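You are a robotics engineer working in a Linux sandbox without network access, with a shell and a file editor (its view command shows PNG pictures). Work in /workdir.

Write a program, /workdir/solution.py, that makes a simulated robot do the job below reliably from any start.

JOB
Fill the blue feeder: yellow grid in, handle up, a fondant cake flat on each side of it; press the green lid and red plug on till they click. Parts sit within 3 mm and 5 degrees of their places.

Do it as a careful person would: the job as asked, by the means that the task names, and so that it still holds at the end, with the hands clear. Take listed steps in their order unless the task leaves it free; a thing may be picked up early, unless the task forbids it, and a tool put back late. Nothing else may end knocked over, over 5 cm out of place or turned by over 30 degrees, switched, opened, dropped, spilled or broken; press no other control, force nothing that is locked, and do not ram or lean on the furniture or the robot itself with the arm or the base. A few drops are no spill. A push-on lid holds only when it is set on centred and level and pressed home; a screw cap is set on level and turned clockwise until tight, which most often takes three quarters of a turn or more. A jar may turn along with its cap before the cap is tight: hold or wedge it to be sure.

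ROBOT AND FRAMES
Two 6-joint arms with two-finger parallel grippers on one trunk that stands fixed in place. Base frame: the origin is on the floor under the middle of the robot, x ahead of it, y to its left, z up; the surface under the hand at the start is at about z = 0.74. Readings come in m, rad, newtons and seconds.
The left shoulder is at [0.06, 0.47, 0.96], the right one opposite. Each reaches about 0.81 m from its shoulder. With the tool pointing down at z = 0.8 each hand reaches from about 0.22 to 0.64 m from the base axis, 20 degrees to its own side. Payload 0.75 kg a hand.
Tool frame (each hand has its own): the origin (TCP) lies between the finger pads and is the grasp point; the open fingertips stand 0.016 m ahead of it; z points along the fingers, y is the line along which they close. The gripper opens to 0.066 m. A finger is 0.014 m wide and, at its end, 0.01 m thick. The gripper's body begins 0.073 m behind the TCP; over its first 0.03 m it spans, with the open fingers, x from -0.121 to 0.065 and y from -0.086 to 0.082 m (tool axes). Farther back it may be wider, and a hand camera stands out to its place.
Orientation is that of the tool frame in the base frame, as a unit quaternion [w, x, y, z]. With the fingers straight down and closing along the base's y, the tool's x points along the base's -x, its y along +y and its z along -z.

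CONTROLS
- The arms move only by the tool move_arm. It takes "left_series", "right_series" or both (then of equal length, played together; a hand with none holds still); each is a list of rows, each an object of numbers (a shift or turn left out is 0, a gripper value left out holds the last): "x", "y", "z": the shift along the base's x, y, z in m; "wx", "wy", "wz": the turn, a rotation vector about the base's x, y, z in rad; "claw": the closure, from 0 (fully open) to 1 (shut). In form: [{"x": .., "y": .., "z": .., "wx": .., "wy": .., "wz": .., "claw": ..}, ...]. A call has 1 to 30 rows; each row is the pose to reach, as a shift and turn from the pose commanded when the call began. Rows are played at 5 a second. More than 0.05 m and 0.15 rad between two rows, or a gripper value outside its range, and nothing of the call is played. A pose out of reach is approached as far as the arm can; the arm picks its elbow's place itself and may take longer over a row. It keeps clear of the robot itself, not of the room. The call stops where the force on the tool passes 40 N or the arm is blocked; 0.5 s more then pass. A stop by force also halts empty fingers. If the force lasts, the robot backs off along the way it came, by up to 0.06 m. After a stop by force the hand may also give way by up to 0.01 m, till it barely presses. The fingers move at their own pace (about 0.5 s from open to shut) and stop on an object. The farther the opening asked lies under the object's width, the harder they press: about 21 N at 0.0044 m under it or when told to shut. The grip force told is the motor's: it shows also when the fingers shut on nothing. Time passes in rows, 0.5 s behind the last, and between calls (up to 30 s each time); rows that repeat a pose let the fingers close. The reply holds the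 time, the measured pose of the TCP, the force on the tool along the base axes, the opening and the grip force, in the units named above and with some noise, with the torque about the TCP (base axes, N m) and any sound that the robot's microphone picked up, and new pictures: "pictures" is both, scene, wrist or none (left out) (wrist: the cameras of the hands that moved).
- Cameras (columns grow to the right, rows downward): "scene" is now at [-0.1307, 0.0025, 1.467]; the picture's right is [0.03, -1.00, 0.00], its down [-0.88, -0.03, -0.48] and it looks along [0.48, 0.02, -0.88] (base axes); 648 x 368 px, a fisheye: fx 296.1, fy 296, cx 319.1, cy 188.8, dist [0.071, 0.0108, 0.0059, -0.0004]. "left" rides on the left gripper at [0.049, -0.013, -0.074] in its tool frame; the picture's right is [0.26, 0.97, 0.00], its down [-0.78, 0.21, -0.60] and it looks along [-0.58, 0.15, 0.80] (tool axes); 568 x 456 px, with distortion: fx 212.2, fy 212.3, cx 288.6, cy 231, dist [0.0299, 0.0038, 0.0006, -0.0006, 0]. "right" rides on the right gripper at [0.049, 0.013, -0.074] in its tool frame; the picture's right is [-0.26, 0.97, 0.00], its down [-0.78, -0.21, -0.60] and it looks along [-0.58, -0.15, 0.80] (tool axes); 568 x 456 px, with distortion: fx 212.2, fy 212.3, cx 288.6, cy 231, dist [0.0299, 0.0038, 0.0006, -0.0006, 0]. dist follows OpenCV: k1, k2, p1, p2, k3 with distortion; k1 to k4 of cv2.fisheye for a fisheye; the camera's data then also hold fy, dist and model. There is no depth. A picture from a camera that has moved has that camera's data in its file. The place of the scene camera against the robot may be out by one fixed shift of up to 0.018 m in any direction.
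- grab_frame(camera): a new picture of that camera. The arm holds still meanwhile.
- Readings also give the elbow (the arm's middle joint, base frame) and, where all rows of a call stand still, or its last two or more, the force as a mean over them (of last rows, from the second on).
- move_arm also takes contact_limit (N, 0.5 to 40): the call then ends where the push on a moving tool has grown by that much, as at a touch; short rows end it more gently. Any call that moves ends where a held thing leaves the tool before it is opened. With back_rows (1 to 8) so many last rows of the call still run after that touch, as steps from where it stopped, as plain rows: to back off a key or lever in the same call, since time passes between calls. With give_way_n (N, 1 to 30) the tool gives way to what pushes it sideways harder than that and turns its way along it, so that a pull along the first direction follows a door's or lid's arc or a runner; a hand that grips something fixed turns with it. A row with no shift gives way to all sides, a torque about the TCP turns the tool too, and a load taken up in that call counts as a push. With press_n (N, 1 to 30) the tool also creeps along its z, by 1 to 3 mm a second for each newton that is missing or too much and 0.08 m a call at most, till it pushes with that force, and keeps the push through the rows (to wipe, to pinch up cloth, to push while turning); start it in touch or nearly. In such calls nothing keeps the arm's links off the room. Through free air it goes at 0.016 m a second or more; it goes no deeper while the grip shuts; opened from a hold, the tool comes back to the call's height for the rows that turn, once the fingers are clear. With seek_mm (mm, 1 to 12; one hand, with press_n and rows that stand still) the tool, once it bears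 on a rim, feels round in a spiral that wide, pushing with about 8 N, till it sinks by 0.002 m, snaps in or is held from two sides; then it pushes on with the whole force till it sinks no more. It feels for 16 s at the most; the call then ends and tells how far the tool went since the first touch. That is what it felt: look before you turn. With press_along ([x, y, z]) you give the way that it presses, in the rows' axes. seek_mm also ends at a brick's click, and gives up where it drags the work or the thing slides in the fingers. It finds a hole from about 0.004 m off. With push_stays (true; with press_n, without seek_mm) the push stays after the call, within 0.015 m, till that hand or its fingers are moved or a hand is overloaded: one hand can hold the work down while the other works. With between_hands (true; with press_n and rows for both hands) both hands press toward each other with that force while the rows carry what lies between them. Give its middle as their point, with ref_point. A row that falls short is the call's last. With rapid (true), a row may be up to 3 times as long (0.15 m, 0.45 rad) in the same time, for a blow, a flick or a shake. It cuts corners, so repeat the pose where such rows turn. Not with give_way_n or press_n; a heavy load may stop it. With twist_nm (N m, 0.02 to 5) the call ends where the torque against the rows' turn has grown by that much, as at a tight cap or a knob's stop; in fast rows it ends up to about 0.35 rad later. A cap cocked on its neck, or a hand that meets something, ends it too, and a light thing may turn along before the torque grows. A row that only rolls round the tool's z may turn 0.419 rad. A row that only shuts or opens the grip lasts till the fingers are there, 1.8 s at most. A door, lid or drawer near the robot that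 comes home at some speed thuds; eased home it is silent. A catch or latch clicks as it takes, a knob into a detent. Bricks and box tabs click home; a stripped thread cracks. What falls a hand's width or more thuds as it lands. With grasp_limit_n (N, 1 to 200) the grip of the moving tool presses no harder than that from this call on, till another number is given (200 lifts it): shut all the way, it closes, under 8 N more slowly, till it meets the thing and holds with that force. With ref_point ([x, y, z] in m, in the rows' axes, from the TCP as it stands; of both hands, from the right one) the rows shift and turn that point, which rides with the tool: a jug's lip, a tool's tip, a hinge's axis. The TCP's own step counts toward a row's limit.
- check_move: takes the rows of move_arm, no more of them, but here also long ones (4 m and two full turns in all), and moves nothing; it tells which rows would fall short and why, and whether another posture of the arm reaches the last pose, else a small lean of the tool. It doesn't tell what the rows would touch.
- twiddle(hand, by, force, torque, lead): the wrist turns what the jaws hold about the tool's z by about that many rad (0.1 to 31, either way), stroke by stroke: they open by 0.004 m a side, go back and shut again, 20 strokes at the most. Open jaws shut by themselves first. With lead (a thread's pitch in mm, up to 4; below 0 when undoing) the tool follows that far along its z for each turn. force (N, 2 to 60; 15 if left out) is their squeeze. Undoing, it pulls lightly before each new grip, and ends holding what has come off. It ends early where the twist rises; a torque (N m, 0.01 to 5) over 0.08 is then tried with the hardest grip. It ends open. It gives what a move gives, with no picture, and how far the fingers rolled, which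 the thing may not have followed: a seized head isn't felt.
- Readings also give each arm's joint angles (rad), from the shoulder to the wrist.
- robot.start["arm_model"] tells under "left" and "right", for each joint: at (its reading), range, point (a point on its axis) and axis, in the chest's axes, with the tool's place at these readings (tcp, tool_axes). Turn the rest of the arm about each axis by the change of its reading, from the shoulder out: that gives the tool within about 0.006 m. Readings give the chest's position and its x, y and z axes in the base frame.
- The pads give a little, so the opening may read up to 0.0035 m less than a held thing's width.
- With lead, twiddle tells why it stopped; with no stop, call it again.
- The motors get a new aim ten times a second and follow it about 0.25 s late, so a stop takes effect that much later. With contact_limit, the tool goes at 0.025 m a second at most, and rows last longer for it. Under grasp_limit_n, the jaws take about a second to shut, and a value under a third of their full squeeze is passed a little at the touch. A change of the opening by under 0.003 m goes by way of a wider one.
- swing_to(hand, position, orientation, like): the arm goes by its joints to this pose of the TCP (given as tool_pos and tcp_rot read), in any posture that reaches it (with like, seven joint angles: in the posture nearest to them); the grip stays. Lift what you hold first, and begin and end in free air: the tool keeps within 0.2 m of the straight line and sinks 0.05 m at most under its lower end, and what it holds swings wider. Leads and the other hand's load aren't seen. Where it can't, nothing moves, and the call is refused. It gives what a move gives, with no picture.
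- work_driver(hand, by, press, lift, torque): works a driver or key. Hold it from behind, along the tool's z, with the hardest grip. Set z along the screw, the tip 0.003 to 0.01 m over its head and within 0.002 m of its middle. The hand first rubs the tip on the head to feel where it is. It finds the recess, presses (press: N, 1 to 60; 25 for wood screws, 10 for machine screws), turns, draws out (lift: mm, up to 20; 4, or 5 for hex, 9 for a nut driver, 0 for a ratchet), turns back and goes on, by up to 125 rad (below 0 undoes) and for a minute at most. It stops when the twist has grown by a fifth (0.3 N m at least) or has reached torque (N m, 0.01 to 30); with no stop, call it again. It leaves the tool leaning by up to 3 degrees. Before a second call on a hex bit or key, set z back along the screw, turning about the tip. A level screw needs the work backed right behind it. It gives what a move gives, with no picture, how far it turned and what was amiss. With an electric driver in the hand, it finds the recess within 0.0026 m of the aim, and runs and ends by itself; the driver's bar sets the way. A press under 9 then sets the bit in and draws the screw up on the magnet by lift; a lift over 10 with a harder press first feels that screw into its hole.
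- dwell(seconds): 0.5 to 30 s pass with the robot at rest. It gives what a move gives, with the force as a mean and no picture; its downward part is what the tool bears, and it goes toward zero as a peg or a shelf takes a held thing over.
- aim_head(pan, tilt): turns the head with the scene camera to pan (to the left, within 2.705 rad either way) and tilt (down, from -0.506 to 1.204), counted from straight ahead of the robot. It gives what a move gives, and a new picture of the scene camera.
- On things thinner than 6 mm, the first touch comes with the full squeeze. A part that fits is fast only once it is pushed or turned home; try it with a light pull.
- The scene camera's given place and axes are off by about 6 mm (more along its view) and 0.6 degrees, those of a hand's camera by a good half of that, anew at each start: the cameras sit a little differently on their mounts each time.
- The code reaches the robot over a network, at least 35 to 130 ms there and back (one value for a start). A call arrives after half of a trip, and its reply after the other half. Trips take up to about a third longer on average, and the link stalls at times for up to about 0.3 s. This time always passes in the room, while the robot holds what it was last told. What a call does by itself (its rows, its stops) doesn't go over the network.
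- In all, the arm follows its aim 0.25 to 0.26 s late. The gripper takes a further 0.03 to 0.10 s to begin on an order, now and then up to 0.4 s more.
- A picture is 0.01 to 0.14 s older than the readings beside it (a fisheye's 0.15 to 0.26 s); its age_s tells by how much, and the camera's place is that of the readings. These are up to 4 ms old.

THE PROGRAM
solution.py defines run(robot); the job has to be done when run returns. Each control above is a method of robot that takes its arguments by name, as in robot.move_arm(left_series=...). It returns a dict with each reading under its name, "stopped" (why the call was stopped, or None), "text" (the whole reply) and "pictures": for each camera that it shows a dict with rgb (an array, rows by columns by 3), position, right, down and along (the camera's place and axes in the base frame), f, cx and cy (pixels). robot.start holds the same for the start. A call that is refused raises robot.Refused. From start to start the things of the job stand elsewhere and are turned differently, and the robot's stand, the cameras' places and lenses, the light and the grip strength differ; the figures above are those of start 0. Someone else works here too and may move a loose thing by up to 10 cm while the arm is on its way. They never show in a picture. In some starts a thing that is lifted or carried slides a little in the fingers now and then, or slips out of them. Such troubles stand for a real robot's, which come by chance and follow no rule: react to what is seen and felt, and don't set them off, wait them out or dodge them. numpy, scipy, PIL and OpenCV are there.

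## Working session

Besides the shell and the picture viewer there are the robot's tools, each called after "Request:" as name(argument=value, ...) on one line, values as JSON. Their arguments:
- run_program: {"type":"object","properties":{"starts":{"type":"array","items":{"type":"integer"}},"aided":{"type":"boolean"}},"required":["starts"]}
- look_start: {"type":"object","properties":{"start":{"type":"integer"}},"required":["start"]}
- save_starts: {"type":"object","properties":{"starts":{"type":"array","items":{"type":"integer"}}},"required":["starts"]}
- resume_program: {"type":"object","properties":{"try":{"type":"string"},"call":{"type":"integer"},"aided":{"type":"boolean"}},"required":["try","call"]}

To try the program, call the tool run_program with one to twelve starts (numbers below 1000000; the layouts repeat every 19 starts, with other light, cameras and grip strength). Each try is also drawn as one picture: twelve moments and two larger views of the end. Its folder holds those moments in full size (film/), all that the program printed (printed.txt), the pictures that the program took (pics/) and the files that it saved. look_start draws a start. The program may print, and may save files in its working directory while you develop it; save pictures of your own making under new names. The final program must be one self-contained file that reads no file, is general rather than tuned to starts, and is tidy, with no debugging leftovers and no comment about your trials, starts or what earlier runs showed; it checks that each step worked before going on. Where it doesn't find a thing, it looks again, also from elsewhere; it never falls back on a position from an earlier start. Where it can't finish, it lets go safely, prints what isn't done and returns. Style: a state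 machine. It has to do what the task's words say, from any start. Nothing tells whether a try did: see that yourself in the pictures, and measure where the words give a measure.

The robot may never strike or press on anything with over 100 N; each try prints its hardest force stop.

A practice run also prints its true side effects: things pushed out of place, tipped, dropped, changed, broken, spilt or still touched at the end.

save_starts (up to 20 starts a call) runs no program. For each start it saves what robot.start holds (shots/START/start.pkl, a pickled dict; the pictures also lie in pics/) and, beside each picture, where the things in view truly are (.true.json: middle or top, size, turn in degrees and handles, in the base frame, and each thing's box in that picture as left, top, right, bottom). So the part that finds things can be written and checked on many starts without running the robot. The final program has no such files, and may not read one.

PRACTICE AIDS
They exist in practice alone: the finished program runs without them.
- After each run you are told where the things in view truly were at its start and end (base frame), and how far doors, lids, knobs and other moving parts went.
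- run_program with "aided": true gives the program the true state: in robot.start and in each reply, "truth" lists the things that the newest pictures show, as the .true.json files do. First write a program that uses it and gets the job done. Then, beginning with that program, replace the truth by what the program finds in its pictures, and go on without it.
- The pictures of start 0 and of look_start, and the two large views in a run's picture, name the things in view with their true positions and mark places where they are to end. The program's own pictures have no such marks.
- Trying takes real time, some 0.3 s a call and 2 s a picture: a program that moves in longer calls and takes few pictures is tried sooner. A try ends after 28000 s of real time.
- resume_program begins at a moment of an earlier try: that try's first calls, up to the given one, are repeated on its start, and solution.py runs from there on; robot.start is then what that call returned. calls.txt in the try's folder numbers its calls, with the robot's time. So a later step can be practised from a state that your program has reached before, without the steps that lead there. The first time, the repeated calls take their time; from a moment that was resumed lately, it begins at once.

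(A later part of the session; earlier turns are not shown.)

```bash
cd /workdir; cat dev/p9_job.py
```

```text
# ------------------------------------------------------------------ the job

HEAD_AIMS = ((0.05, 0.95), (0.5, 0.85), (-0.4, 0.85))
TOUR = ((0.48, 0.15), (0.3, 0.15), (0.3, 0.4), (0.5, 0.4))  # for the left hand, and mirrored for the right
RIM = 54 * MM
PRESSES = {LID: (16, 24, 32), PLUG: (10, 16, 24)}
LOOSE_TOLERANCE = (1.5, 1.5, 2.0)
CAKE_TOLERANCE = (1.5, 1.1, 3.0)
TRIES_PER_STEP, TRIES_PER_GRIP, MOST_MENDS, MOST_STATES = 10, 4, 4, 400


def seems_seated(part, place, seat):
    """Whether a part lies about in a seat. The plug's lean shows poorly from afar, so it doesn't count."""
    shift = apply(place, UP * SHAPES[part].height / 2) - apply(seat, UP * SHAPES[part].height / 2)
    lean, height, distance = {PLUG: (181, 11, 8), LID: (3, 4, 3)}.get(part, (8, 8, 20))
    return lean_of(place) < lean * DEG and abs(shift[2]) < height * MM and np.hypot(*shift[:2]) < distance * MM


class Job:
    """The state machine. Each state is a method that returns the next state, or None at the end."""

    def __init__(self, robot):
        self.rig, self.refusal = Rig(robot), robot.Refused
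        self.belief, self.planner = self.rig.belief, self.rig.planner
        self.todo, self.seats, self.flaws, self.fallen = list(STEPS), {}, [], set()
        self.step = self.plan = self.origin = None
        self.holding = self.released = self.inspected = self.reviewed = False
        self.eyes, self.vacated = [], []
        self.setbacks = self.setbacks_in_grip = self.clicks_before = self.mends = 0

    def run(self):
        state = self.survey
        state = getattr(self, getattr(self, 'resume', 'survey'))  #dev
        for count in itertools.count():
            trace('==', state.__name__, self.step.part if self.step else '')  #dev
            checkpoint(self, state)  #dev
            try:
                state = self.give_up() if count == MOST_STATES else state()
            except (Trouble, self.refusal) as trouble:
                print(f'{state.__name__}: {trouble}')
                trace('TROUBLE', trouble)  #dev
                self.setbacks += 1
                self.setbacks_in_grip += 1
                state = self.recover if self.setbacks < TRIES_PER_STEP else self.give_up
            if state is None:
                break
        undone = self.flaws + [f'the {step.part} is not in its place' for step in self.todo]
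        print('Not done: ' + '; '.join(undone) if undone else 'The feeder is filled and shut.')

    # -- where things are and should be

    @property
    def side(self):
        return self.plan.side

    @property
    def clicked(self):
        return self.step.part in PRESSES and self.rig.clicks > self.clicks_before

    def free_seats(self, step):
        return [seat for seat in step.seats
                if not any(np.allclose(seat[:3, 3], taken[:3, 3]) for taken in self.seats.values())]

    def grip_pose(self, height=0.0):
        return raised(self.belief.place(self.step.part) @ self.plan.pick, height)

    def seat_pose(self, height=0.0):
        return raised(self.belief.place(self.step.host) @ self.plan.seat, height)

    def hand_for(self, place):
        """The pose of the hand at which the held part has that pose."""
        return place @ inverse(self.belief.values[self.step.part])

    def offset(self, height=0.0):
        """The shift and turn of the part from that far above its seat, in its host's axes."""
        in_host = inverse(self.belief.place(self.step.host)) @ self.belief.place(self.step.part)
        offset = difference(in_host, raised(self.plan.seat, height))
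        offset[5] *= not self.step.round
        return offset

    def fingertips_over_rim(self):
        hand = inverse(self.belief.place(FEEDER)) @ self.belief.place(self.side)
        return apply(hand, FINGERTIPS)[:, 2].min() - RIM

    def grip_holds(self):
        opening, width = self.rig.arms[self.side].opening, self.step.grip_width
        return max(1.0 * MM, width - 5.5 * MM) < opening < width + 2 * MM

    # -- looking

    def watch(self, cameras, *names):
        """Looks at parts that have to be in sight for the step to go on."""
        if self.holding and not self.grip_holds():
            raise Trouble(f'the {self.step.part} has left the fingers')
        unseen = self.rig.look(cameras, *names)
        for name in unseen:
            if self.belief.parents[name] not in SIDES:
                self.belief.rule_out(name)
        if unseen:
            raise Trouble(f'the {unseen[0]} isn\'t where it was')

    def watch_seat(self):
        self.watch(self.eyes, self.step.part, self.step.host)
        trace('   offset', show(self.offset()), 'in hand', show(difference(self.belief.values[self.step.part], inverse(self.plan.grip))), true_offset(self))  #dev

    def tour(self, side):
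        """Takes an empty hand from spot to spot over the table, and yields its views."""
        rig, sign = self.rig, 1 if side == 'left' else -1
        for x, y in TOUR:
            heading = np.arctan2(y * sign - rig.arms[side].shoulder[1], x)
            rig.travel(side, rig.joints_for(side, pose((x, y * sign, 0.9), hand_rotation(heading, 0))))
            yield rig.snap([side])

    def lookouts(self):
        """Takes pictures from ever more places, and yields the views."""
        rig = self.rig
        yield rig.snap([*SIDES, 'scene'])
        free = [side for side in SIDES if not self.belief.held_by(side)]
        for side in sorted(SIDES, key=free.__contains__, reverse=True):
            rig.park(side)
        for aim in (*HEAD_AIMS, HEAD_AIMS[0]):
            yield rig.aim_head(*aim)
        for side in free:
            yield from self.tour(side)
            rig.park(side)

    def search(self, views, name):
        if name in self.fallen:
            seat = [self.seat_pose()] if self.step.host in self.belief.known() else []
            return self.belief.search_fallen(views, name, [self.belief.place(name), *seat])
        return any(self.belief.search(camera, view, name) for camera, view in views.items())

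    def find(self, *names):
        """Searches for those of the parts whose places aren't known."""
        missing, lookouts = [name for name in names if name not in self.belief.known()], self.lookouts()
        while missing:
            views = next(lookouts, None)
            if views is None:
                self.setbacks += TRIES_PER_STEP // 2
                raise Trouble(f'the {missing[0]} is nowhere to be seen')
            missing = [name for name in missing if not self.search(views, name)]
            overlay(self.rig, list(views), names)  #dev
            trace('   searched', list(views), 'missing', missing, true_pose(self))  #dev

    def post(self, side, target, keep_clear):
        """Sets an empty hand where its camera sees the target. Returns whether there is such a place."""
        viewpoint = self.planner.viewpoint(side, target, keep_clear)
        path = None if viewpoint is None else self.planner.route(side, viewpoint)
        if path is None:
            self.rig.park(side)
            return False
        self.rig.set_opening(side, OPEN)
        if np.abs(viewpoint - self.rig.arms[side].joints).max() > 0.03:
            self.rig.follow(side, path)
        return True

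    def go_near(self, name):
        """Has the nearer hand look at a part. Returns the cameras that should see it."""
        place = self.belief.place(name)
        side = SIDES[int(place[1, 3] < 0)]
        self.rig.park(other(side))
        posted = self.post(side, place, self.planner.balls(other(side), self.rig.arms[other(side)].joints))
        return [side] * posted + ['scene']

    def post_observer(self):
        """Has the free hand look on while the part goes into its seat."""
        rig, side, step = self.rig, self.side, self.step
        postures = [rig.joints_for(side, self.hand_for(self.seat_pose(up))) for up in (step.drop, step.entry + 0.03)]
        holder = np.vstack([self.planner.balls(side, joints - SHOULDER * lift)
                            for joints in (*postures, rig.arms[side].joints) for lift in (0, 0.09)])
        posted = self.post(other(side), self.seat_pose(step.entry), holder)
        self.eyes = [other(side), 'scene', side] if posted else ['scene', side]

    # -- moving the held part

    def over_seat(self, height):
        """The pose to steer the held part to, that far above its seat. A round part keeps its turn."""
        goal = self.seat_pose(height)
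        spin = difference(self.belief.place(self.step.part), goal)[5] * self.step.round
        return goal @ flat_pose(0, 0, 0, spin)

    def bring_over_seat(self, height, tolerance):
        """Steers the held part that far above its seat, and looks. Returns how far off it is, in tolerances."""
        self.rig.bring(self.side, self.step.part, self.over_seat(height), tolerance)
        self.watch_seat()
        return misfit(self.belief.place(self.step.part), self.over_seat(height), tolerance)

    def press_home(self):
        """Presses ever harder till the part clicks."""
        for force in PRESSES[self.step.part]:
            if not self.clicked:
                self.rig.bear_down(self.side, force)
                self.rig.ease_off(self.side)
                self.touched()

    def set_fingertips_on_part(self):
        """Brings the empty, half shut fingers down on top of a part that lies in its seat."""
        rig, side, part = self.rig, self.side, self.step.part
        self.released, touch = True, touching(UP * SHAPES[part].height, self.plan.grip[:3, :3])
        rig.set_opening(side, self.step.grip_width - 25 * MM)
        above = raised(self.belief.place(part) @ touch, 0.025)
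        if sideways(difference(self.belief.place(side), above)) > 0.03:
            rig.travel(side, rig.joints_for(side, raised(above, 0.03)))
        rig.glide(side, above)
        self.watch(self.eyes, self.step.host)
        rig.bring(side, side, raised(self.belief.place(part) @ touch, 2 * MM), LOOSE_TOLERANCE)

    def leave_in_seat(self, offset):
        """Takes the part to lie flat in its seat, shifted and turned about that far."""
        step, rest = self.step, nudged(self.plan.seat, offset * [1, 1, 0, 0, 0, 1])
        spread = variances((2.5, 2.5, 0.3), (0.3, 0.3, 2)) if step.part in CAKES else variances(1.5, (1, 1, 2))
        self.belief.put(step.part, self.belief.place(step.host) @ rest, step.host, spread)
        self.belief.loosen(self.belief.root(step.host), variances((3, 3, 0), (0, 0, 2)))
        self.released = True

    def adopt_seat(self, seat):
        """Goes on as if the working hand had just set the part into that seat, where it lies."""
        step = self.step
        place = inverse(self.belief.place(step.host)) @ self.belief.place(step.part)
        seat = self.planner.best_turn(step, self.side, self.plan.grip, seat, self.planner.obstacles())[1]
        self.plan = self.plan._replace(seat=seat)
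        spin = wrapped(yaw_of(place) - yaw_of(seat), np.pi)
        self.leave_in_seat(np.r_[difference(place, seat)[:5], spin] * (step.part not in PRESSES))

    def mark_fallen(self):
        part = self.step.part
        self.belief.put(part, self.belief.place(part), None, variances(20, 20))
        self.belief.lose(part)
        self.fallen.add(part)

    def touched(self):
        """Allows for the part and its host having shifted each other."""
        self.belief.loosen(self.belief.root(self.step.host), variances((1.5, 1.5, 0), (0, 0, 1)))
        self.belief.loosen(self.step.part, variances(0.5, 1))

    # -- states

    def survey(self):
        """Takes the hands out of the head camera's sight and finds the parts."""
        for side in SIDES:
            self.rig.park(side)
        for side in [side for side in SIDES if side not in self.rig.calibrated]:
            for _ in self.tour(side):
                if self.rig.calibrate(side):
                    break
            self.rig.park(side)
        views = self.rig.aim_head(*HEAD_AIMS[0])
        for name in SHAPES:
            self.search(views, name)
        trace('known', self.belief.known())  #dev
        return self.choose

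    def choose(self):
        """Picks the next step, and the hand, grip and seat for it. The cakes go in either order."""
        if not self.todo:
            return self.finish
        steps = [step for step in self.todo if step.seats is self.todo[0].seats]
        self.find(steps[0].host, *(step.part for step in steps))
        ways = [[(self.planner.plan(step, seat), step) for step, seat in zip(steps, seats)]
                for seats in itertools.permutations(self.free_seats(steps[0]))]
        way = min(ways, key=lambda way: sum(min(plan.cost, 1e3) for plan, _ in way))
        plan, self.step = min(way, key=lambda entry: (entry[1].part not in self.fallen, entry[0].cost))
        place = self.belief.place(self.step.part)
        if self.step.part in CAKES and abs(place[2, 1]) > np.sin(47 * DEG):
            plan = self.planner.rolling(self.step)
        if self.step.part == PLUG and lean_of(place) > 35 * DEG:
            plan = min(plan, self.planner.righting(self.step, self.vacated), key=lambda plan: plan.cost)
        if plan.side is None:
            print(f'choose: no hand can take the {self.step.part} to its place')
            return self.give_up if self.inspected else self.inspect
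        self.setbacks += plan.purpose != SEATING
        if self.setbacks > TRIES_PER_STEP:
            return self.give_up
        self.plan = plan
        trace('plan', self.step.part, self.side, round(self.plan.cost, 1), 'tilt', round(-np.arcsin(self.grip_pose()[2, 0]) / DEG), 'skew', round(np.arcsin(self.plan.pick[2, 1]) / DEG), plan.purpose, round(lean_of(self.seat_pose()) / DEG))  #dev
        return self.approach

    def inspect(self):
        """Looks from nearby at a part that seems out of reach, and at its host."""
        self.inspected = True
        for name in (self.step.part, self.step.host):
            self.watch(self.go_near(name), name)
        return self.choose

    def approach(self):
        """Goes above the part, and makes sure that it is still there and that the plan still holds."""
        rig, side, planned = self.rig, self.side, self.grip_pose()
        rig.set_opening(side, self.step.grip_width + 0.02)
        rig.travel(side, rig.joints_for(side, self.grip_pose(0.06)))
        self.watch([side], self.step.part)
        moved = sideways(difference(self.grip_pose(), planned)) > 0.03
        if self.plan.purpose == ROLLING:
            return self.choose if moved else self.roll
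        return self.choose if moved or self.planner.cost(self.step, self.plan) > self.plan.cost + 5 else self.reach

    def reach(self):
        """Brings the open fingers down on either side of the part."""
        rig, side, part = self.rig, self.side, self.step.part
        hover = self.belief.top(part) - self.grip_pose()[2, 3] + 16 * MM
        for _ in range(4):
            rig.glide(side, self.grip_pose(hover))
            self.watch([side], part)
            if sideways(difference(self.belief.place(side), self.grip_pose())) < 6 * MM:
                rig.bring(side, side, self.grip_pose(), LOOSE_TOLERANCE)
                self.watch([side], part)
                miss = difference(self.belief.place(side), self.grip_pose())
                trace('   grip error', show(miss))  #dev
                if sideways(miss) < 3 * MM and (-2.5 if self.step.round else -3.5) * MM < miss[2] < 2.5 * MM:
                    return self.grasp
                if miss[2] > 8 * MM:
                    self.belief.lose(part)
                    raise Trouble(f'the fingers have landed on something beside the {part}')
                rig.rise(side, hover)
        raise Trouble(f'the fingers won\'t come to the {part}')

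    def roll(self):
        """Presses on a cake that lies on its side, near an edge, and draws that edge along till the cake falls flat."""
        rig, side, part = self.rig, self.side, self.step.part
        rig.set_opening(side, OPEN)
        rig.glide(side, self.grip_pose(0.025))
        self.watch([side], part)
        rig.bring(side, side, self.grip_pose(2 * MM), LOOSE_TOLERANCE)
        start, bend = self.grip_pose(), rig.bend(side, 8)
        way = difference(self.belief.place(part) @ self.plan.grip, start)
        self.mark_fallen()
        rig.follow(side, [rig.joints_for(side, nudged(start, way * [share, share, share ** 2, 0, 0, 0])) + bend
                          for share in np.linspace(0, 1, 9)], 0.3)
        rig.rise(side, 0.08)
        return self.locate

    def grasp(self):
        """Shuts the fingers, which centre the part between them, and lifts it."""
        rig, side, part = self.rig, self.side, self.step.part
        self.origin, planned = self.belief.place(part), inverse(self.plan.grip)
        rig.set_opening(side, 0)
        trace('   width', rig.arms[side].opening)  #dev
        if not self.grip_holds():
            rig.set_opening(side, self.step.grip_width + 0.016)
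            self.mark_fallen()
            raise Trouble(f'the fingers missed the {part}')
        if part in CAKES and rig.arms[side].opening < self.step.grip_width - 2.7 * MM:
            rig.set_opening(side, OPEN)
            self.belief.put(part, self.belief.resting(part, self.origin, [90 * DEG, 0, 0]), None, variances(3, 2))
            raise Trouble(f'the {part} lies on its side')
        shift = difference(inverse(self.belief.place(side)) @ self.origin, planned) * [1, 0, 1, 0, 1, 0]
        spread = variances((1.5, 0.5, 1.5), (1, 2, 2.5 if part == LID else 0.7))
        self.belief.put(part, self.belief.place(side) @ nudged(planned, shift), side, spread)
        self.holding, self.setbacks_in_grip, self.mends = True, 0, 0
        self.vacated += [self.origin] * (part not in self.fallen)
        rig.rise(side, 0.03)
        self.watch([side], part)
        trace('   in hand', show(difference(self.belief.values[part], planned)))  #dev
        return self.carry

    def carry(self):
        """Takes the part above its seat, with the other hand looking on."""
        rig, side, step = self.rig, self.side, self.step
        if self.plan.purpose == RIGHTING:
            self.origin = self.seat_pose()
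            return self.set_down
        self.find(step.host)
        grip = inverse(self.belief.values[step.part])
        cost, seat = self.planner.best_turn(step, side, grip, self.plan.seat, self.planner.obstacles())
        if np.isfinite(cost):
            self.plan = self.plan._replace(seat=seat)
        elif self.setbacks_in_grip:
            return self.set_down
        self.post_observer()
        self.watch(self.eyes, step.host)
        rig.travel(side, rig.joints_for(side, self.hand_for(self.seat_pose(step.entry + 0.03))))
        self.post_observer()
        self.belief.loosen(step.part, variances(0.3, (0.3, 1.5, 0.3)))
        self.watch_seat()
        if sideways(self.offset()) > 0.025:
            raise Trouble(f'the {step.part} hasn\'t come above its place')
        return self.align

    def align(self):
        """Brings the part right above the rim that it has to pass."""
        step, cake = self.step, self.step.part in CAKES
        for attempt in range(6):
            off = self.bring_over_seat(step.entry + 7 * MM, LOOSE_TOLERANCE if cake else step.tolerance)
            if off < 1.4 + 0.2 * attempt and leaning(self.offset()) < (2 + 0.25 * attempt) * DEG:
                return self.lower_cake if cake else self.lower
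        raise Trouble(f'the {step.part} won\'t line up with its place')

    def lower(self):
        """Lowers the part past the rim and, unless it has caught there, all the way."""
        rig, step = self.rig, self.step
        rig.steer(self.side, step.part, self.over_seat(max(step.entry - 10 * MM, 1.5 * MM)), step.tolerance)
        self.make_sure_below(step.entry - 2.5 * MM)
        if step.part in PRESSES:
            return self.press
        for height in (15 * MM, 5 * MM):
            if self.offset()[2] > 3 * MM:
                rig.glide(self.side, self.hand_for(self.seat_pose(-3 * MM)))
                self.make_sure_below(height)
        return self.release

    def make_sure_below(self, height):
        self.touched()
        self.watch_seat()
        offset = self.offset()
        if offset[2] > height or sideways(offset) > 3 * MM or leaning(offset) > 3.5 * DEG:
            raise Trouble(f'the {self.step.part} has caught on the {self.step.host}')

    def lower_cake(self):
        """The fingers don't fit in beside a cake, so it is lowered till their tips are just above the rim."""
        for attempt in range(8):
            off = self.bring_over_seat(self.offset()[2] - self.fingertips_over_rim() + 4 * MM, self.step.tolerance)
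            trace('   tips', round(self.fingertips_over_rim() / MM, 1), 'off', round(off, 2))  #dev
            if off < 1.15 + 0.1 * attempt and 1.3 * MM < self.fingertips_over_rim() < 7 * MM:
                return self.release
        raise Trouble(f'the {self.step.part} won\'t come down on its place')

    def press(self):
        """Presses the lid or the plug home while it is still held."""
        self.press_home()
        return self.release

    def release(self):
        """Opens the fingers and takes the hand up."""
        self.holding = False
        self.leave_in_seat(self.offset() * (self.step.part in CAKES))
        self.rig.set_opening(self.side, self.step.grip_width + 0.016)
        self.rig.rise(self.side, 0.07 - self.step.drop)
        return self.check

    def check(self):
        """Measures how the part has come to rest."""
        rig, step = self.rig, self.step
        unseen = step.part in rig.look(self.eyes, step.host, step.part)
        if unseen:
            rig.park(self.side)
            unseen = step.part in rig.look([other(self.side), 'scene'], step.host, step.part)
        offset = self.offset()
        trace('FINAL offset', step.part, show(offset), true_offset(self))  #dev
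        self.released = False
        if not self.clicked:
            proud = 3.5 * MM if step.part in PRESSES else 2.5 * MM
            if unseen or abs(offset[2]) > proud or leaning(offset) > 4 * DEG:
                self.mends += 2
                self.mark_fallen()
                raise Trouble(f'the {step.part} doesn\'t lie flat in its place')
            if step.part in PRESSES and self.mends < MOST_MENDS:
                return self.tamp
            if step.part in PRESSES:
                self.mark_fallen()
                raise Trouble(f'the {step.part} won\'t click')
        if step.part in CAKES:
            if misfit(self.belief.place(step.part), self.seat_pose(), CAKE_TOLERANCE) > 1 + 0.15 * self.mends:
                if self.mends < MOST_MENDS:
                    return self.mend
                self.flaws.append(f'the {step.part} lies off its place')
        self.seats[step.part] = self.plan.seat
        self.todo.remove(step)
        self.setbacks, self.mends, self.inspected, self.clicks_before = 0, 0, False, rig.clicks
        return self.review if set(CAKES) <= set(self.seats) and not self.reviewed else self.choose

    def review(self):
        """Makes sure that the earlier cake has stayed in its place while the later one went in."""
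        self.reviewed = True
        earlier = next(step for step in STEPS if step.part in CAKES and step is not self.step)
        self.belief.loosen(earlier.part, variances((2, 2, 0), (0, 0, 2)))
        unseen = self.rig.look(self.eyes, earlier.part)
        seat = self.belief.place(FEEDER) @ self.seats[earlier.part]
        trace('FINAL offset review', unseen, show(difference(inverse(self.belief.place(FEEDER)) @ self.belief.place(earlier.part), self.seats[earlier.part])), round(misfit(self.belief.place(earlier.part), seat, CAKE_TOLERANCE), 2))  #dev
        if unseen or misfit(self.belief.place(earlier.part), seat, CAKE_TOLERANCE) < 1.9:
            return self.choose
        self.step, self.todo = earlier, [earlier, *self.todo]
        self.adopt_seat(self.seats.pop(earlier.part))
        return self.check

    def mend(self):
        """Slides a cake to its place with the fingertips, which hold its top better than the grid its underside."""
        rig, side, part = self.rig, self.side, self.step.part
        self.mends += 1
        self.set_fingertips_on_part()
        rig.bear_down(side, 6)
        in_hand = inverse(self.belief.place(side)) @ self.belief.place(part)
        rig.steer(side, side, raised(self.seat_pose() @ inverse(in_hand), 0.01), (0.6, 0.5, 1.5))
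        rig.ease_off(side, 0.06)
        self.leave_in_seat(np.zeros(6))
        rig.rise(side, 0.03)
        return self.check

    def tamp(self):
        """Presses on top of a part that hasn't clicked home in the grip, or has popped loose again."""
        self.mends += 2
        self.set_fingertips_on_part()
        self.press_home()
        self.rig.rise(self.side, 0.03)
        return self.check

    def recover(self):
        """Gets the hand clear after a setback, and goes on from whatever it still holds."""
        if self.plan is None or self.step.part in self.seats:
            return self.choose
        rig, side, part = self.rig, self.side, self.step.part
        if self.holding and self.clicked:
            return self.release
        if self.holding and not self.grip_holds():
            self.holding = False
            self.mark_fallen()
        if not self.holding and rig.arms[side].opening < self.step.grip_width + 2 * MM and part not in self.fallen:
            rig.set_opening(side, self.step.grip_width + 0.012)
        underside = self.belief.place(part if self.holding else side)[2, 3]
        if underside < TABLE + 0.11:
            rig.rise(side, TABLE + 0.12 - underside)
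        if not self.holding:
            return self.check if self.released else self.locate if part in self.fallen else self.choose
        self.belief.cov += self.belief.leeway(part)
        self.watch([side], part)
        return self.carry if self.setbacks_in_grip < TRIES_PER_GRIP else self.set_down

    def locate(self):
        """Finds a part that has fallen. If it has dropped into its place, it stays there."""
        step = self.step
        self.rig.set_opening(self.side, OPEN)
        if step.host in self.belief.known():
            self.rig.look(self.eyes, step.host)
        self.find(step.host, step.part)
        place = inverse(self.belief.place(step.host)) @ self.belief.place(step.part)
        for seat in self.free_seats(step) if self.plan.purpose == SEATING and self.mends < MOST_MENDS else []:
            if self.clicked or seems_seated(step.part, place, seat):
                self.adopt_seat(seat)
                return self.check
        if step.part == PLUG:
            views = self.rig.snap(self.go_near(PLUG))
            self.belief.observe(views, [LID])
            self.belief.lose(PLUG)
            self.search(views, PLUG)
            overlay(self.rig, list(views), [PLUG])  #dev
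            trace('   searched near', true_pose(self))  #dev
        return self.choose

    def set_down(self):
        """Puts the held part back on the table."""
        rig, side, part = self.rig, self.side, self.step.part
        rig.travel(side, rig.joints_for(side, self.hand_for(raised(self.origin, 0.04))))
        rig.bring(side, part, self.origin, LOOSE_TOLERANCE)
        rig.ease_off(side)
        rig.set_opening(side, self.step.grip_width + 0.02)
        self.holding = False
        self.belief.put(part, self.origin, None, variances((4, 4, 0.1), (0.1, 0.1, 4)))
        rig.rise(side, 0.06)
        if part not in self.fallen:
            return self.choose
        self.mark_fallen()
        return self.locate

    def give_up(self):
        """Lets go safely."""
        try:
            if self.holding and self.clicked:
                self.release()
            elif self.holding and self.grip_holds():
                self.set_down()
            self.finish()
        except (Trouble, self.refusal) as trouble:
            print(f'give_up: {trouble}')

    def finish(self):
        for side in sorted(SIDES, key=lambda side: self.plan is not None and side != self.side):
            self.rig.park(side)


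def run(robot):
    Job(robot).run()
```

```bash
cd /workdir; cat dev/p8_rig.py; cat dev/p2b_parts.py; sed -n 1,110p dev/p7_plan.py
```

```text
# ------------------------------------------------------------------ moving and looking

class Trouble(Exception):
    """Something that makes the present try at a step pointless."""


class Rig:
    """Moves the arms by their joints, making up for friction, and keeps the belief up to date."""

    ROW = np.array([0.025, 0.09])  # the longest shift and turn of a row
    STRETCH = 0.589  # how far the wrist should be from the shoulder at most

    def __init__(self, robot):
        self.robot = robot
        self.arms = {side: Arm(side, robot.start) for side in SIDES}
        self.belief = Belief(self.arms)
        self.planner = Planner(self.belief)
        self.whites, self.views, self.calibrated, self.stirred = {}, {}, set(), set()
        self.clicks = 0  # how many parts were heard to click home and not to pop loose again
        self._take(robot.start)
        self.belief.set_scene_camera(self.views['scene'].read_pose)
        for side in SIDES:
            self.calibrate(side)

    def _take(self, reply):
        for side, arm in self.arms.items():
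            before = arm.joints
            arm.read(reply)
            self.belief.doubt_arm(side, DRIFT * np.sqrt(np.abs(arm.joints - before).max()))
        self.views = {camera: View(picture, self.whites.get(camera))
                      for camera, picture in (reply.get('pictures') or {}).items()}
        self.whites.update({camera: view.white for camera, view in self.views.items()})
        heard = ' '.join(re.findall('heard:(.*)', reply['text']))
        self.clicks += len(re.findall('snap|click', heard)) - heard.count('pop')
        return reply

    def calibrate(self, side):
        """Finds where a hand's camera sits. Returns whether its newest picture shows that."""
        mount = calibrate_mount(self.views[side], side, self.arms[side].opening)
        trace('mount', side, mount is not None)  #dev
        if mount is not None:
            self.belief.set_mount(side, mount)
            self.calibrated.add(side)
        return mount is not None

    def aim_head(self, pan, tilt):
        self._take(self.robot.aim_head(pan=pan, tilt=tilt))
        self.belief.set_scene_camera(self.views['scene'].read_pose)
        return {'scene': self.views['scene']}

    # -- moving

    def _command(self, side, aims, slack=0.045):
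        """Commands these joints, one row each."""
        arm = self.arms[side]
        origin = arm.forward(arm.joints + arm.play)
        self.stirred.add(side)
        for first in range(0, len(aims), 30):
            tools = [arm.forward(aim) for aim in aims[first:first + 30]]
            rows = [dict(zip(('x', 'y', 'z', 'wx', 'wy', 'wz'), map(float, difference(tool, origin))))
                    for tool in tools]
            reply = self._take(self.robot.move_arm(**{side + '_series': rows}))
            stopped = reply['stopped'] or ('out of reach' in reply['text'] and f'the {side} arm is at a limit')
            origin = tools[-1]
            arm.play = aims[first:first + 30][-1] - arm.joints
            if stopped or np.linalg.norm(origin[:3, 3] - arm.forward(arm.joints)[:3, 3]) > slack:
                arm.play, arm.ways = arm.play * (not stopped), np.zeros(6)
                raise Trouble(stopped or f'the {side} arm fell short')

    def follow(self, side, path, pace=1.0):
        """Takes the arm through these readings of its joints, to within a few millimetres.

        An elbow that is nearly straight moves slowly, since its drag would read as a large force on the tool.
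        """
        arm = self.arms[side]
        joints, play, aims = arm.joints, arm.play, []
        for goal in path:
            change = goal - joints
            lead = np.where(np.abs(change) > 1e-3, np.sign(change) * PLAY, play)
            step = difference(arm.forward(goal + lead), arm.forward(joints + play))
            bending = abs(change[2]) / max(0.13 * (min(joints[2], goal[2]) - STRAIGHT) ** 2, 0.015)
            count = np.ceil(max(*np.linalg.norm(step.reshape(2, 3), axis=1) / self.ROW / pace,
                                np.abs(change).max() / 0.12, bending, 1))
            aims += list(np.linspace(joints + play, goal + lead, int(count) + 1)[1:])
            joints, play = goal, lead
        last = aims[-2] if len(aims) > 1 else arm.joints + arm.play
        self._command(side, aims[:-1] + [0.25 * last + 0.75 * aims[-1], aims[-1]])
        arm.play, arm.ways = play, np.sign(play)

    def joints_for(self, side, hand):
        """The readings for a pose. At full stretch mere friction reads as an overload, so the hand leans out a bit."""
        wrist = self.arms[side].wrist(hand @ inverse(PAD))
        stretch = wrist - self.arms[side].shoulder
        lever = np.cross(unit(stretch), wrist - hand[:3, 3])
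        lean = np.clip((np.linalg.norm(stretch) - self.STRETCH) / np.linalg.norm(lever), 0, 1.5 * DEG)
        joints = self.belief.joints_for(side, nudged(hand, np.r_[0, 0, 0, unit(lever) * lean]))
        if joints is None:
            raise Trouble(f'a pose is out of reach of the {side} hand')
        return joints

    def glide(self, side, hand):
        """Takes the hand to a pose along a straight line."""
        start = self.belief.place(side)
        step = difference(hand, start)
        parts = np.linspace(0, 1, 2 + int(np.linalg.norm(step[:3]) / 0.02))[1:]
        self.follow(side, [self.joints_for(side, nudged(start, step * part)) for part in parts], 0.5)

    def rise(self, side, height):
        """Lifts the hand: straight up if the arm reaches there, else by the shoulder."""
        above = raised(self.belief.place(side), height)
        if self.belief.joints_for(side, above) is None:
            self.follow(side, [self.arms[side].joints - SHOULDER * height / 0.6], 0.5)
        else:
            self.glide(side, above)

    def steer(self, side, name, goal, tolerance):
        """Lowers a hand, or the part that it holds, onto a pose in short steps, till it is there or bears on something.

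        The wrist makes up for the way the shoulder and the elbow stick and slip.
        """
        arm, commanded, clicks = self.arms[side], self.belief.place(name)[2, 3], self.clicks
        steps = []  #dev
        for _ in range(30):
            here, hand = self.belief.place(name), self.belief.place(side)
            miss, off = difference(goal, here), misfit(here, goal, tolerance)
            steps.append(f'{off:.1f}/{-miss[2] / MM:.0f}')  #dev
            down = min(-miss[2], 4 * MM) * (-miss[2] > 1.5 * MM and off < 2.5)
            if (not down and off < 1) or commanded < here[2, 3] - 18 * MM or self.clicks > clicks:
                break
            change = self.joints_for(side, raised(hand, -down)) - self.joints_for(side, hand)
            change[3:] += 0.75 * np.linalg.solve(arm.slopes(here)[[0, 1, 5], 3:], miss[[0, 1, 5]])
            ways = np.sign(change) * (np.abs(change) > 1e-3)
            kick, arm.ways = PLAY * np.repeat([0.7, 0.45], 3) * (ways - arm.ways), ways
            self._command(side, [arm.joints + arm.play + change + kick])
            commanded -= down
        trace('   steer', *steps, show(difference(self.belief.place(name), goal)))  #dev

    def bring(self, side, name, goal, tolerance):
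        """Brings a hand, or the part that it holds, to a pose from above."""
        for _ in range(2):
            miss = difference(goal, self.belief.place(name))
            if sideways(miss) > 3 * MM or leaning(miss) > 1.8 * DEG or miss[2] > 2.5 * MM:
                height = np.clip(-miss[2] - 10 * MM, 9 * MM, None)
                self.glide(side, raised(goal, height) @ inverse(self.belief.place(name)) @ self.belief.place(side))
        self.steer(side, name, goal, tolerance)

    def parking(self, side):
        sign = 1 if side == 'left' else -1
        return self.joints_for(side, pose((0.36, 0.55 * sign, 0.98), hand_rotation(-sign * 30 * DEG, 0)))

    def travel(self, side, goal):
        """Goes round the parts and the other arm to a posture; the other arm makes way if it must."""
        path = self.planner.route(side, goal)
        aside = self.planner.route(other(side), self.parking(other(side))) if path is None else None
        if aside is not None:
            self.follow(other(side), aside)
            path = self.planner.route(side, goal)
        if path is None:
            raise Trouble('the arms are in each other\'s way')
        self.follow(side, path)

    def park(self, side):
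        if np.abs(self.parking(side) - self.arms[side].joints).max() > 0.15:
            self.travel(side, self.parking(side))

    def set_opening(self, side, opening):
        if abs(opening - self.arms[side].opening) > 1 * MM:
            self._take(self.robot.move_arm(**{side + '_series': [{'claw': float(np.clip(1 - opening / OPEN, 0, 1))}]}))

    def bend(self, side, force):
        """How far the joints have to be commanded ahead for the hand to push straight down with that force."""
        return -force * self.arms[side].slopes(self.belief.place(side))[2] / STIFFNESS

    def bear_down(self, side, force):
        """Builds up that push gently and holds it for a moment."""
        arm, bend = self.arms[side], self.bend(side, force)
        shares = *np.linspace(0, 1, 9)[1:], 1, 1, 1
        self._command(side, [arm.joints + arm.play + bend * share for share in shares], slack=np.inf)
        trace('   press', force, LOG[-1][2][side + '_contact_force'], LOG[-1][2][side + '_tool_pos'])  #dev

    def ease_off(self, side, lift=0.0):
        """Takes the push off all joints, and then turns the shoulder alone up by lift, which drags nothing along."""
        arm = self.arms[side]
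        easing = np.linspace(arm.joints + arm.play, arm.joints, 7)[1:]
        lifting = [arm.joints - SHOULDER * angle for angle in np.arange(0, lift, 0.015)]
        self._command(side, [*easing, *lifting], slack=np.inf)
        arm.ways = np.zeros(6)

    # -- looking

    def snap(self, cameras):
        """Takes new pictures with these cameras, the arms at rest."""
        hands = [camera for camera in cameras if camera in SIDES]
        which = 'wrist' if 'scene' not in cameras else 'both' if hands else 'scene'
        rows = {side + '_series': [{'z': 0.0}] for side in hands or SIDES[:1]}
        self._take(self.robot.move_arm(**rows, pictures=which))
        self.belief.loosen('scene', variances(0.1, 0.01))
        for side in SIDES:
            self.belief.doubt_arm(side, BACKLASH * (1 if side in self.stirred else 0.15))
        self.stirred.clear()
        return {camera: self.views[camera] for camera in cameras}

    def look(self, cameras, *names):
        """Brings the parts up to date from new pictures. Returns those that no camera saw."""
        unseen = self.belief.observe(self.snap(cameras), names)
        overlay(self, cameras, names)  #dev
        return unseen

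def feeder_shape():
    shape = Shape('blue', (58, 66, 54)).box(span(55.5), span(63.5), (0, 4))
    for side in (-1, 1):
        shape.box(sorted((side * 55.5, side * 58)), span(66), (0, 54))
        shape.box(span(58), sorted((side * 63.5, side * 66)), (0, 54))
        shape.slot(span(40), sorted((side * 17.5, side * 43.5)), 4)
    return shape.open_topped(2.5)


def grid_shape():
    shape = Shape('yellow', (54, 62, 45)).box(span(54), span(62), (0, 2.7)).box(span(40), span(2), (1, 45), 1.5)
    for side, row, column in itertools.product((-1, 1), range(6), (-34, 0, 34)):
        y = side * (10.3 + 8 * row)
        shape.slot((column - 14.5, column + 14.5), (y - 2.2, y + 2.2), 2.7)
    return shape


PLATFORM_EDGE, PLATFORM_TOP = 0.185, 0.835  # the robot's own platform, in front of which the table begins
PLATFORM = Shape('black').box((-300, PLATFORM_EDGE / MM), span(600), (700, PLATFORM_TOP / MM))
FEEDER, GRID, LID, PLUG = 'feeder', 'grid', 'lid', 'plug'
CAKES = ('first cake', 'second cake')
CAKE_SHAPE = Shape('cream', (50, 21, 38)).box(span(50), span(21), (0.5, 37.7), 2.5)
CAKE_IN_SHADE = Shape('pale', (50, 21, 38)).box(span(49.4), span(20.35), (0, 38.5))  # as it shows inside the feeder
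SHAPES = {
    FEEDER: feeder_shape(),
    LID: Shape('green', (61.5, 69.5, 28)).box(span(61.5), span(69.5), (0, 10.5)).drum(18.5, (10.5, 28), (0, 1.5))
    .bore(10.3, 28),
    GRID: grid_shape(),
    CAKES[0]: CAKE_SHAPE,
    CAKES[1]: CAKE_SHAPE,
    PLUG: Shape('red', (15, 15, 23)).drum(15, (8, 23), (1, 2)).drum(9, (0, 8)),
}


# ------------------------------------------------------------------ planning

Step = collections.namedtuple('Step', 'part host seats round grip_height grip_width entry drop tolerance')
CAKE_SEATS = [flat_pose(0, side * 31.5 * MM, 6.7 * MM) for side in (-1, 1)]
STEPS = (
    Step(GRID, FEEDER, [flat_pose(0, 0, 4 * MM)], False, 32 * MM, 4 * MM, 50 * MM, 0, (0.7, 0.7, 0.8)),
    *(Step(cake, FEEDER, CAKE_SEATS, False, 35 * MM, 42 * MM, 47.3 * MM, 22 * MM, (1.1, 0.7, 1.5)) for cake in CAKES),
    Step(LID, FEEDER, [flat_pose(0, 0, 46 * MM)], False, 21 * MM, 37 * MM, 8 * MM, 0, (0.8, 0.8, 0.8)),
    Step(PLUG, LID, [flat_pose(0, 0, 20 * MM)], True, 20 * MM, 30 * MM, 8 * MM, 0, (0.65, 0.65, 5.0)),
)
SEATING, RIGHTING, ROLLING = 'seating', 'righting', 'rolling'  # the last two are for parts that have fallen over
# Pick and grip are the hand's poses in the part's frame, before and after the pads have squared the part up.
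Plan = collections.namedtuple('Plan', 'cost purpose side pick grip seat')
NO_PLAN = Plan(np.inf, None, None, None, None, None)
BACK_OF_BENCH, BACK_HEIGHT = 0.68, 1.0
CLUTTER_HEIGHT = 0.022
ARMS_APART = 0.045
FOLDED = np.array([-0.2, 1.8])  # the shoulder and the elbow of an arm that is drawn in
TILTS = (0, 10, -10, *range(15, 70, 5), *range(-20, -70, -10))  # of a hand against the part that it grips
SKEWS = (0, 6, -6, 12, -12)  # the same, sideways, for a part at the edge of the arm's reach


def hand_rotation(heading, tilt):
    """Fingers down, leaning by tilt toward the heading, with the camera behind them."""
    return turn(UP * heading) @ turn([0, -tilt, 0]) @ np.diag([-1.0, 1.0, -1.0])


def touching(point, rotation):
    """The pose of a hand, so turned, whose fingertips rest on that point."""
    tips = FINGERTIPS @ rotation.T
    return pose(point - tips[tips[:, 2].argmin()], rotation)


def tilt_cost(degrees):
    """Leaning backward brings the long side of the gripper down, so that is the last resort."""
    return (degrees / 14) ** 2 + 40 * (degrees < -27)


def hand_balls(opening):
    """Balls (x, y, z, radius) that enclose a hand, in its frame. The first four are the ends of the fingers."""
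    half = opening / MM / 2
    fingers = [(0, side * (half + y), z, radius)
               for y, z, radius in ((5, -2, 9), (7, -20, 10), (10.5, -42, 14), (14, -65, 18)) for side in (-1, 1)]
    chains = (((-4, -68, -102, 20), (-4, 68, -102, 20), 5), ((42, 0, -100, 21), (-55, 0, -120, 25), 2),
              ((-98, 0, -115, 30), (-4, 0, -140, 42), 2), ((-4, 0, -175, 40), (-4, 0, -210, 40), 2))
    return np.vstack([fingers, *(np.linspace(*chain) for chain in chains)]) * MM


def finger_points(opening):
    """Points on the ends of the open fingers, in the hand's frame."""
    half = opening / MM / 2
    return np.array([(x, side * (half + y), z) for side in (-1, 1) for x in (-7, 0, 7)
                     for y, z in ((0, 6), (2, 6), (4, 6), (6, 6), (8, 6), (10, 6), (12, -2), (14, -10))]) * MM


def moved_balls(place, balls):
    return np.c_[apply(place, balls[:, :3]), balls[:, 3]]


def gap_between(balls, others):
    return (np.linalg.norm(balls[:, None, :3] - others[:, :3], axis=2) - balls[:, 3:] - others[:, 3]).min()


def hidden(eye, points, balls):
    """The share of the points that the balls hide from the eye."""
    lines = np.linspace(eye, points, 30)[:-2, :, None]
    return (np.linalg.norm(lines - balls[:, :3], axis=3) < balls[:, 3]).any((0, 2)).mean()


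class Planner:
    """Chooses grips, viewpoints and paths from what is believed of the scene."""

    def __init__(self, belief):
        self.belief, self.arms = belief, belief.arms

    def strain(self, side, joints):
        """How awkward a posture is; infinite if the arm can't work in it."""
        if joints is None:
            return np.inf
        arm = self.arms[side]
        stretch = np.linalg.norm(arm.wrist(arm.forward(joints)) - arm.shoulder)
        margin = min((joints - arm.limits[:, 0]).min(), (arm.limits[:, 1] - joints).min())
        if stretch > 0.598 or joints[4] < 0.22 or margin < 0.05:
            return np.inf
        excess = np.array([(stretch - 0.55) / 0.02, (stretch - 0.58) / 0.003,
                           (0.6 - joints[4]) / 0.15, (0.3 - margin) / 0.1])
        return (np.maximum(excess, 0) ** 2).sum() + 0.3 * joints[3] ** 2

    def balls(self, side, joints, opening=OPEN):
        """Balls round a hand, its forearm and what it holds."""
        arm, hand = self.arms[side], self.belief.hand_at(side, joints)
        forearm = np.linspace(arm.wrist(arm.forward(joints)), arm.elbow(joints), 6)[1:]
        groups = [moved_balls(hand, hand_balls(opening)), np.c_[forearm, np.full(5, 0.042)]]
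        for name in self.belief.held_by(side):
            shape = SHAPES[name]
            base = [(x * shape.half_length, y * shape.half_width, 0, 0) for x in (-1, 0, 1) for y in (-1, 0, 1)]
            groups.append(moved_balls(hand @ self.belief.values[name], np.array(base)))
        return np.vstack(groups)

    def obstacles(self, without=()):
        """The parts that no hand holds, as (base frame to box frame, half sizes)."""
        return [(inverse(self.belief.place(name) @ pose(UP * SHAPES[name].height / 2)),
                 np.array([SHAPES[name].half_length, SHAPES[name].half_width, SHAPES[name].height / 2]))
                for name in self.belief.known() if self.belief.parents[name] not in SIDES and name not in without]

    @staticmethod
    def gap(balls, obstacles, floor=TABLE):
        """The least distance from the balls to the obstacles, the table and the robot's own platform."""
        centres = balls[:, :3]
```

```bash
cd /workdir; ls runs/045_start1006; ls runs/045_start1006/pics | wc -l; cat runs/045_start1006/printed.txt; cut -c1-170 runs/045_start1006/calls.txt | sed -n 1,400p | awk 'NR>120' | head -200
```

```text
calls.txt
film
film.png
pics
printed.txt
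solution.py
296
approach: the grid isn't where it was
Not done: the second cake lies off its place
121 220.8 s move_arm
122 221.7 s move_arm
123 222.5 s move_arm
124 223.4 s move_arm
125 224.2 s move_arm
126 225.1 s move_arm
127 225.9 s move_arm
128 228.6 s move_arm
129 230.2 s move_arm
130 231.0 s move_arm
131 235.8 s move_arm
132 242.6 s move_arm
133 249.3 s move_arm
134 250.1 s move_arm
135 251.0 s move_arm
136 253.4 s move_arm
137 254.2 s move_arm
138 255.4 s move_arm
139 256.2 s move_arm
140 257.1 s move_arm
141 257.9 s move_arm
142 258.7 s move_arm
143 260.6 s move_arm
144 262.4 s move_arm
145 263.2 s move_arm
146 269.6 s move_arm
147 270.5 s move_arm
148 278.3 s move_arm
149 285.1 s move_arm
150 287.3 s move_arm
151 289.1 s move_arm
152 289.9 s move_arm
153 293.4 s move_arm
154 294.2 s move_arm
155 295.1 s move_arm
156 296.0 s move_arm
157 298.5 s move_arm
158 299.3 s move_arm
159 300.2 s move_arm
160 301.1 s move_arm
161 301.9 s move_arm
162 302.9 s move_arm
163 303.7 s move_arm
164 304.5 s move_arm
165 305.4 s move_arm
166 306.2 s move_arm
167 307.1 s move_arm
168 307.9 s move_arm
169 311.6 s move_arm
170 314.1 s move_arm
171 314.9 s move_arm
172 317.7 s move_arm
173 320.2 s move_arm
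174 321.1 s move_arm
175 323.2 s move_arm
176 324.0 s move_arm
177 324.9 s move_arm
178 325.8 s move_arm
179 326.6 s move_arm
180 327.4 s move_arm
181 328.3 s move_arm
182 331.2 s move_arm
183 332.0 s move_arm
184 332.9 s move_arm
185 333.7 s move_arm
186 336.4 s move_arm
187 338.1 s move_arm
188 338.9 s move_arm
189 342.6 s move_arm
190 343.5 s move_arm
191 345.3 s move_arm
192 346.2 s move_arm
193 347.0 s move_arm
194 347.9 s move_arm
195 348.9 s move_arm
196 349.7 s move_arm
197 352.6 s move_arm
198 353.4 s move_arm
199 354.3 s move_arm
200 355.2 s move_arm
201 356.1 s move_arm
202 356.9 s move_arm
203 357.7 s move_arm
204 358.6 s move_arm
205 359.4 s move_arm
206 360.2 s move_arm
207 361.1 s move_arm
208 362.0 s move_arm
209 362.8 s move_arm
210 363.7 s move_arm
211 364.6 s move_arm
212 365.4 s move_arm
213 368.1 s move_arm
214 369.7 s move_arm
215 370.5 s move_arm
216 373.6 s move_arm
217 374.7 s move_arm
218 377.1 s move_arm
219 377.9 s move_arm
220 378.9 s move_arm
221 379.7 s move_arm
222 380.6 s move_arm
223 383.4 s move_arm
224 384.3 s move_arm
225 385.1 s move_arm
226 386.1 s move_arm
227 386.9 s move_arm
228 387.7 s move_arm
229 390.4 s move_arm
230 391.9 s move_arm
231 392.7 s move_arm
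232 396.1 s move_arm
233 396.9 s move_arm
234 399.1 s move_arm
235 400.0 s move_arm
236 400.8 s move_arm
237 401.7 s move_arm
238 402.5 s move_arm
239 403.4 s move_arm
240 404.2 s move_arm
241 405.1 s move_arm
242 405.9 s move_arm
243 408.8 s move_arm
244 409.9 s move_arm
245 410.7 s move_arm
246 411.5 s move_arm
247 412.5 s move_arm
248 413.3 s move_arm
249 416.0 s move_arm
250 417.6 s move_arm
251 418.4 s move_arm
252 421.0 s move_arm
253 424.4 s move_arm
254 430.6 s move_arm
255 431.4 s move_arm
256 433.2 s move_arm
257 434.0 s move_arm
258 435.9 s move_arm
259 436.9 s move_arm
260 437.9 s move_arm
261 438.7 s move_arm
262 439.5 s move_arm
263 440.4 s move_arm
264 442.2 s move_arm
265 443.8 s move_arm
266 444.7 s move_arm
267 447.7 s move_arm
268 451.6 s move_arm
269 452.4 s move_arm
270 458.5 s move_arm
271 459.8 s move_arm
272 465.1 s move_arm
273 465.9 s move_arm
274 466.8 s move_arm
275 467.6 s move_arm
276 468.5 s move_arm
277 469.3 s move_arm
278 470.2 s move_arm
279 471.0 s move_arm
280 472.1 s move_arm
281 472.9 s move_arm
282 478.7 s move_arm
283 479.6 s move_arm
284 480.4 s move_arm
285 481.2 s move_arm
286 482.1 s move_arm
287 482.9 s move_arm
288 483.8 s move_arm
289 484.6 s move_arm
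290 485.5 s move_arm
291 486.3 s move_arm
292 487.2 s move_arm
293 488.0 s move_arm
294 489.0 s move_arm
295 489.8 s move_arm
296 492.6 s move_arm
297 493.6 s move_arm
298 494.5 s move_arm
299 495.3 s move_arm
300 496.1 s move_arm
301 502.7 s move_arm
302 504.6 s move_arm
303 506.8 s move_arm
304 509.5 s move_arm
305 510.3 s move_arm
306 519.2 s move_arm
307 526.1 s move_arm
308 531.8 s move_arm
309 532.6 s move_arm
310 535.2 s move_arm
311 536.0 s move_arm
312 537.3 s move_arm
313 538.1 s move_arm
314 539.0 s move_arm
315 539.9 s move_arm
316 540.7 s move_arm
317 542.2 s move_arm
318 544.1 s move_arm
319 544.9 s move_arm
320 547.5 s move_arm
```

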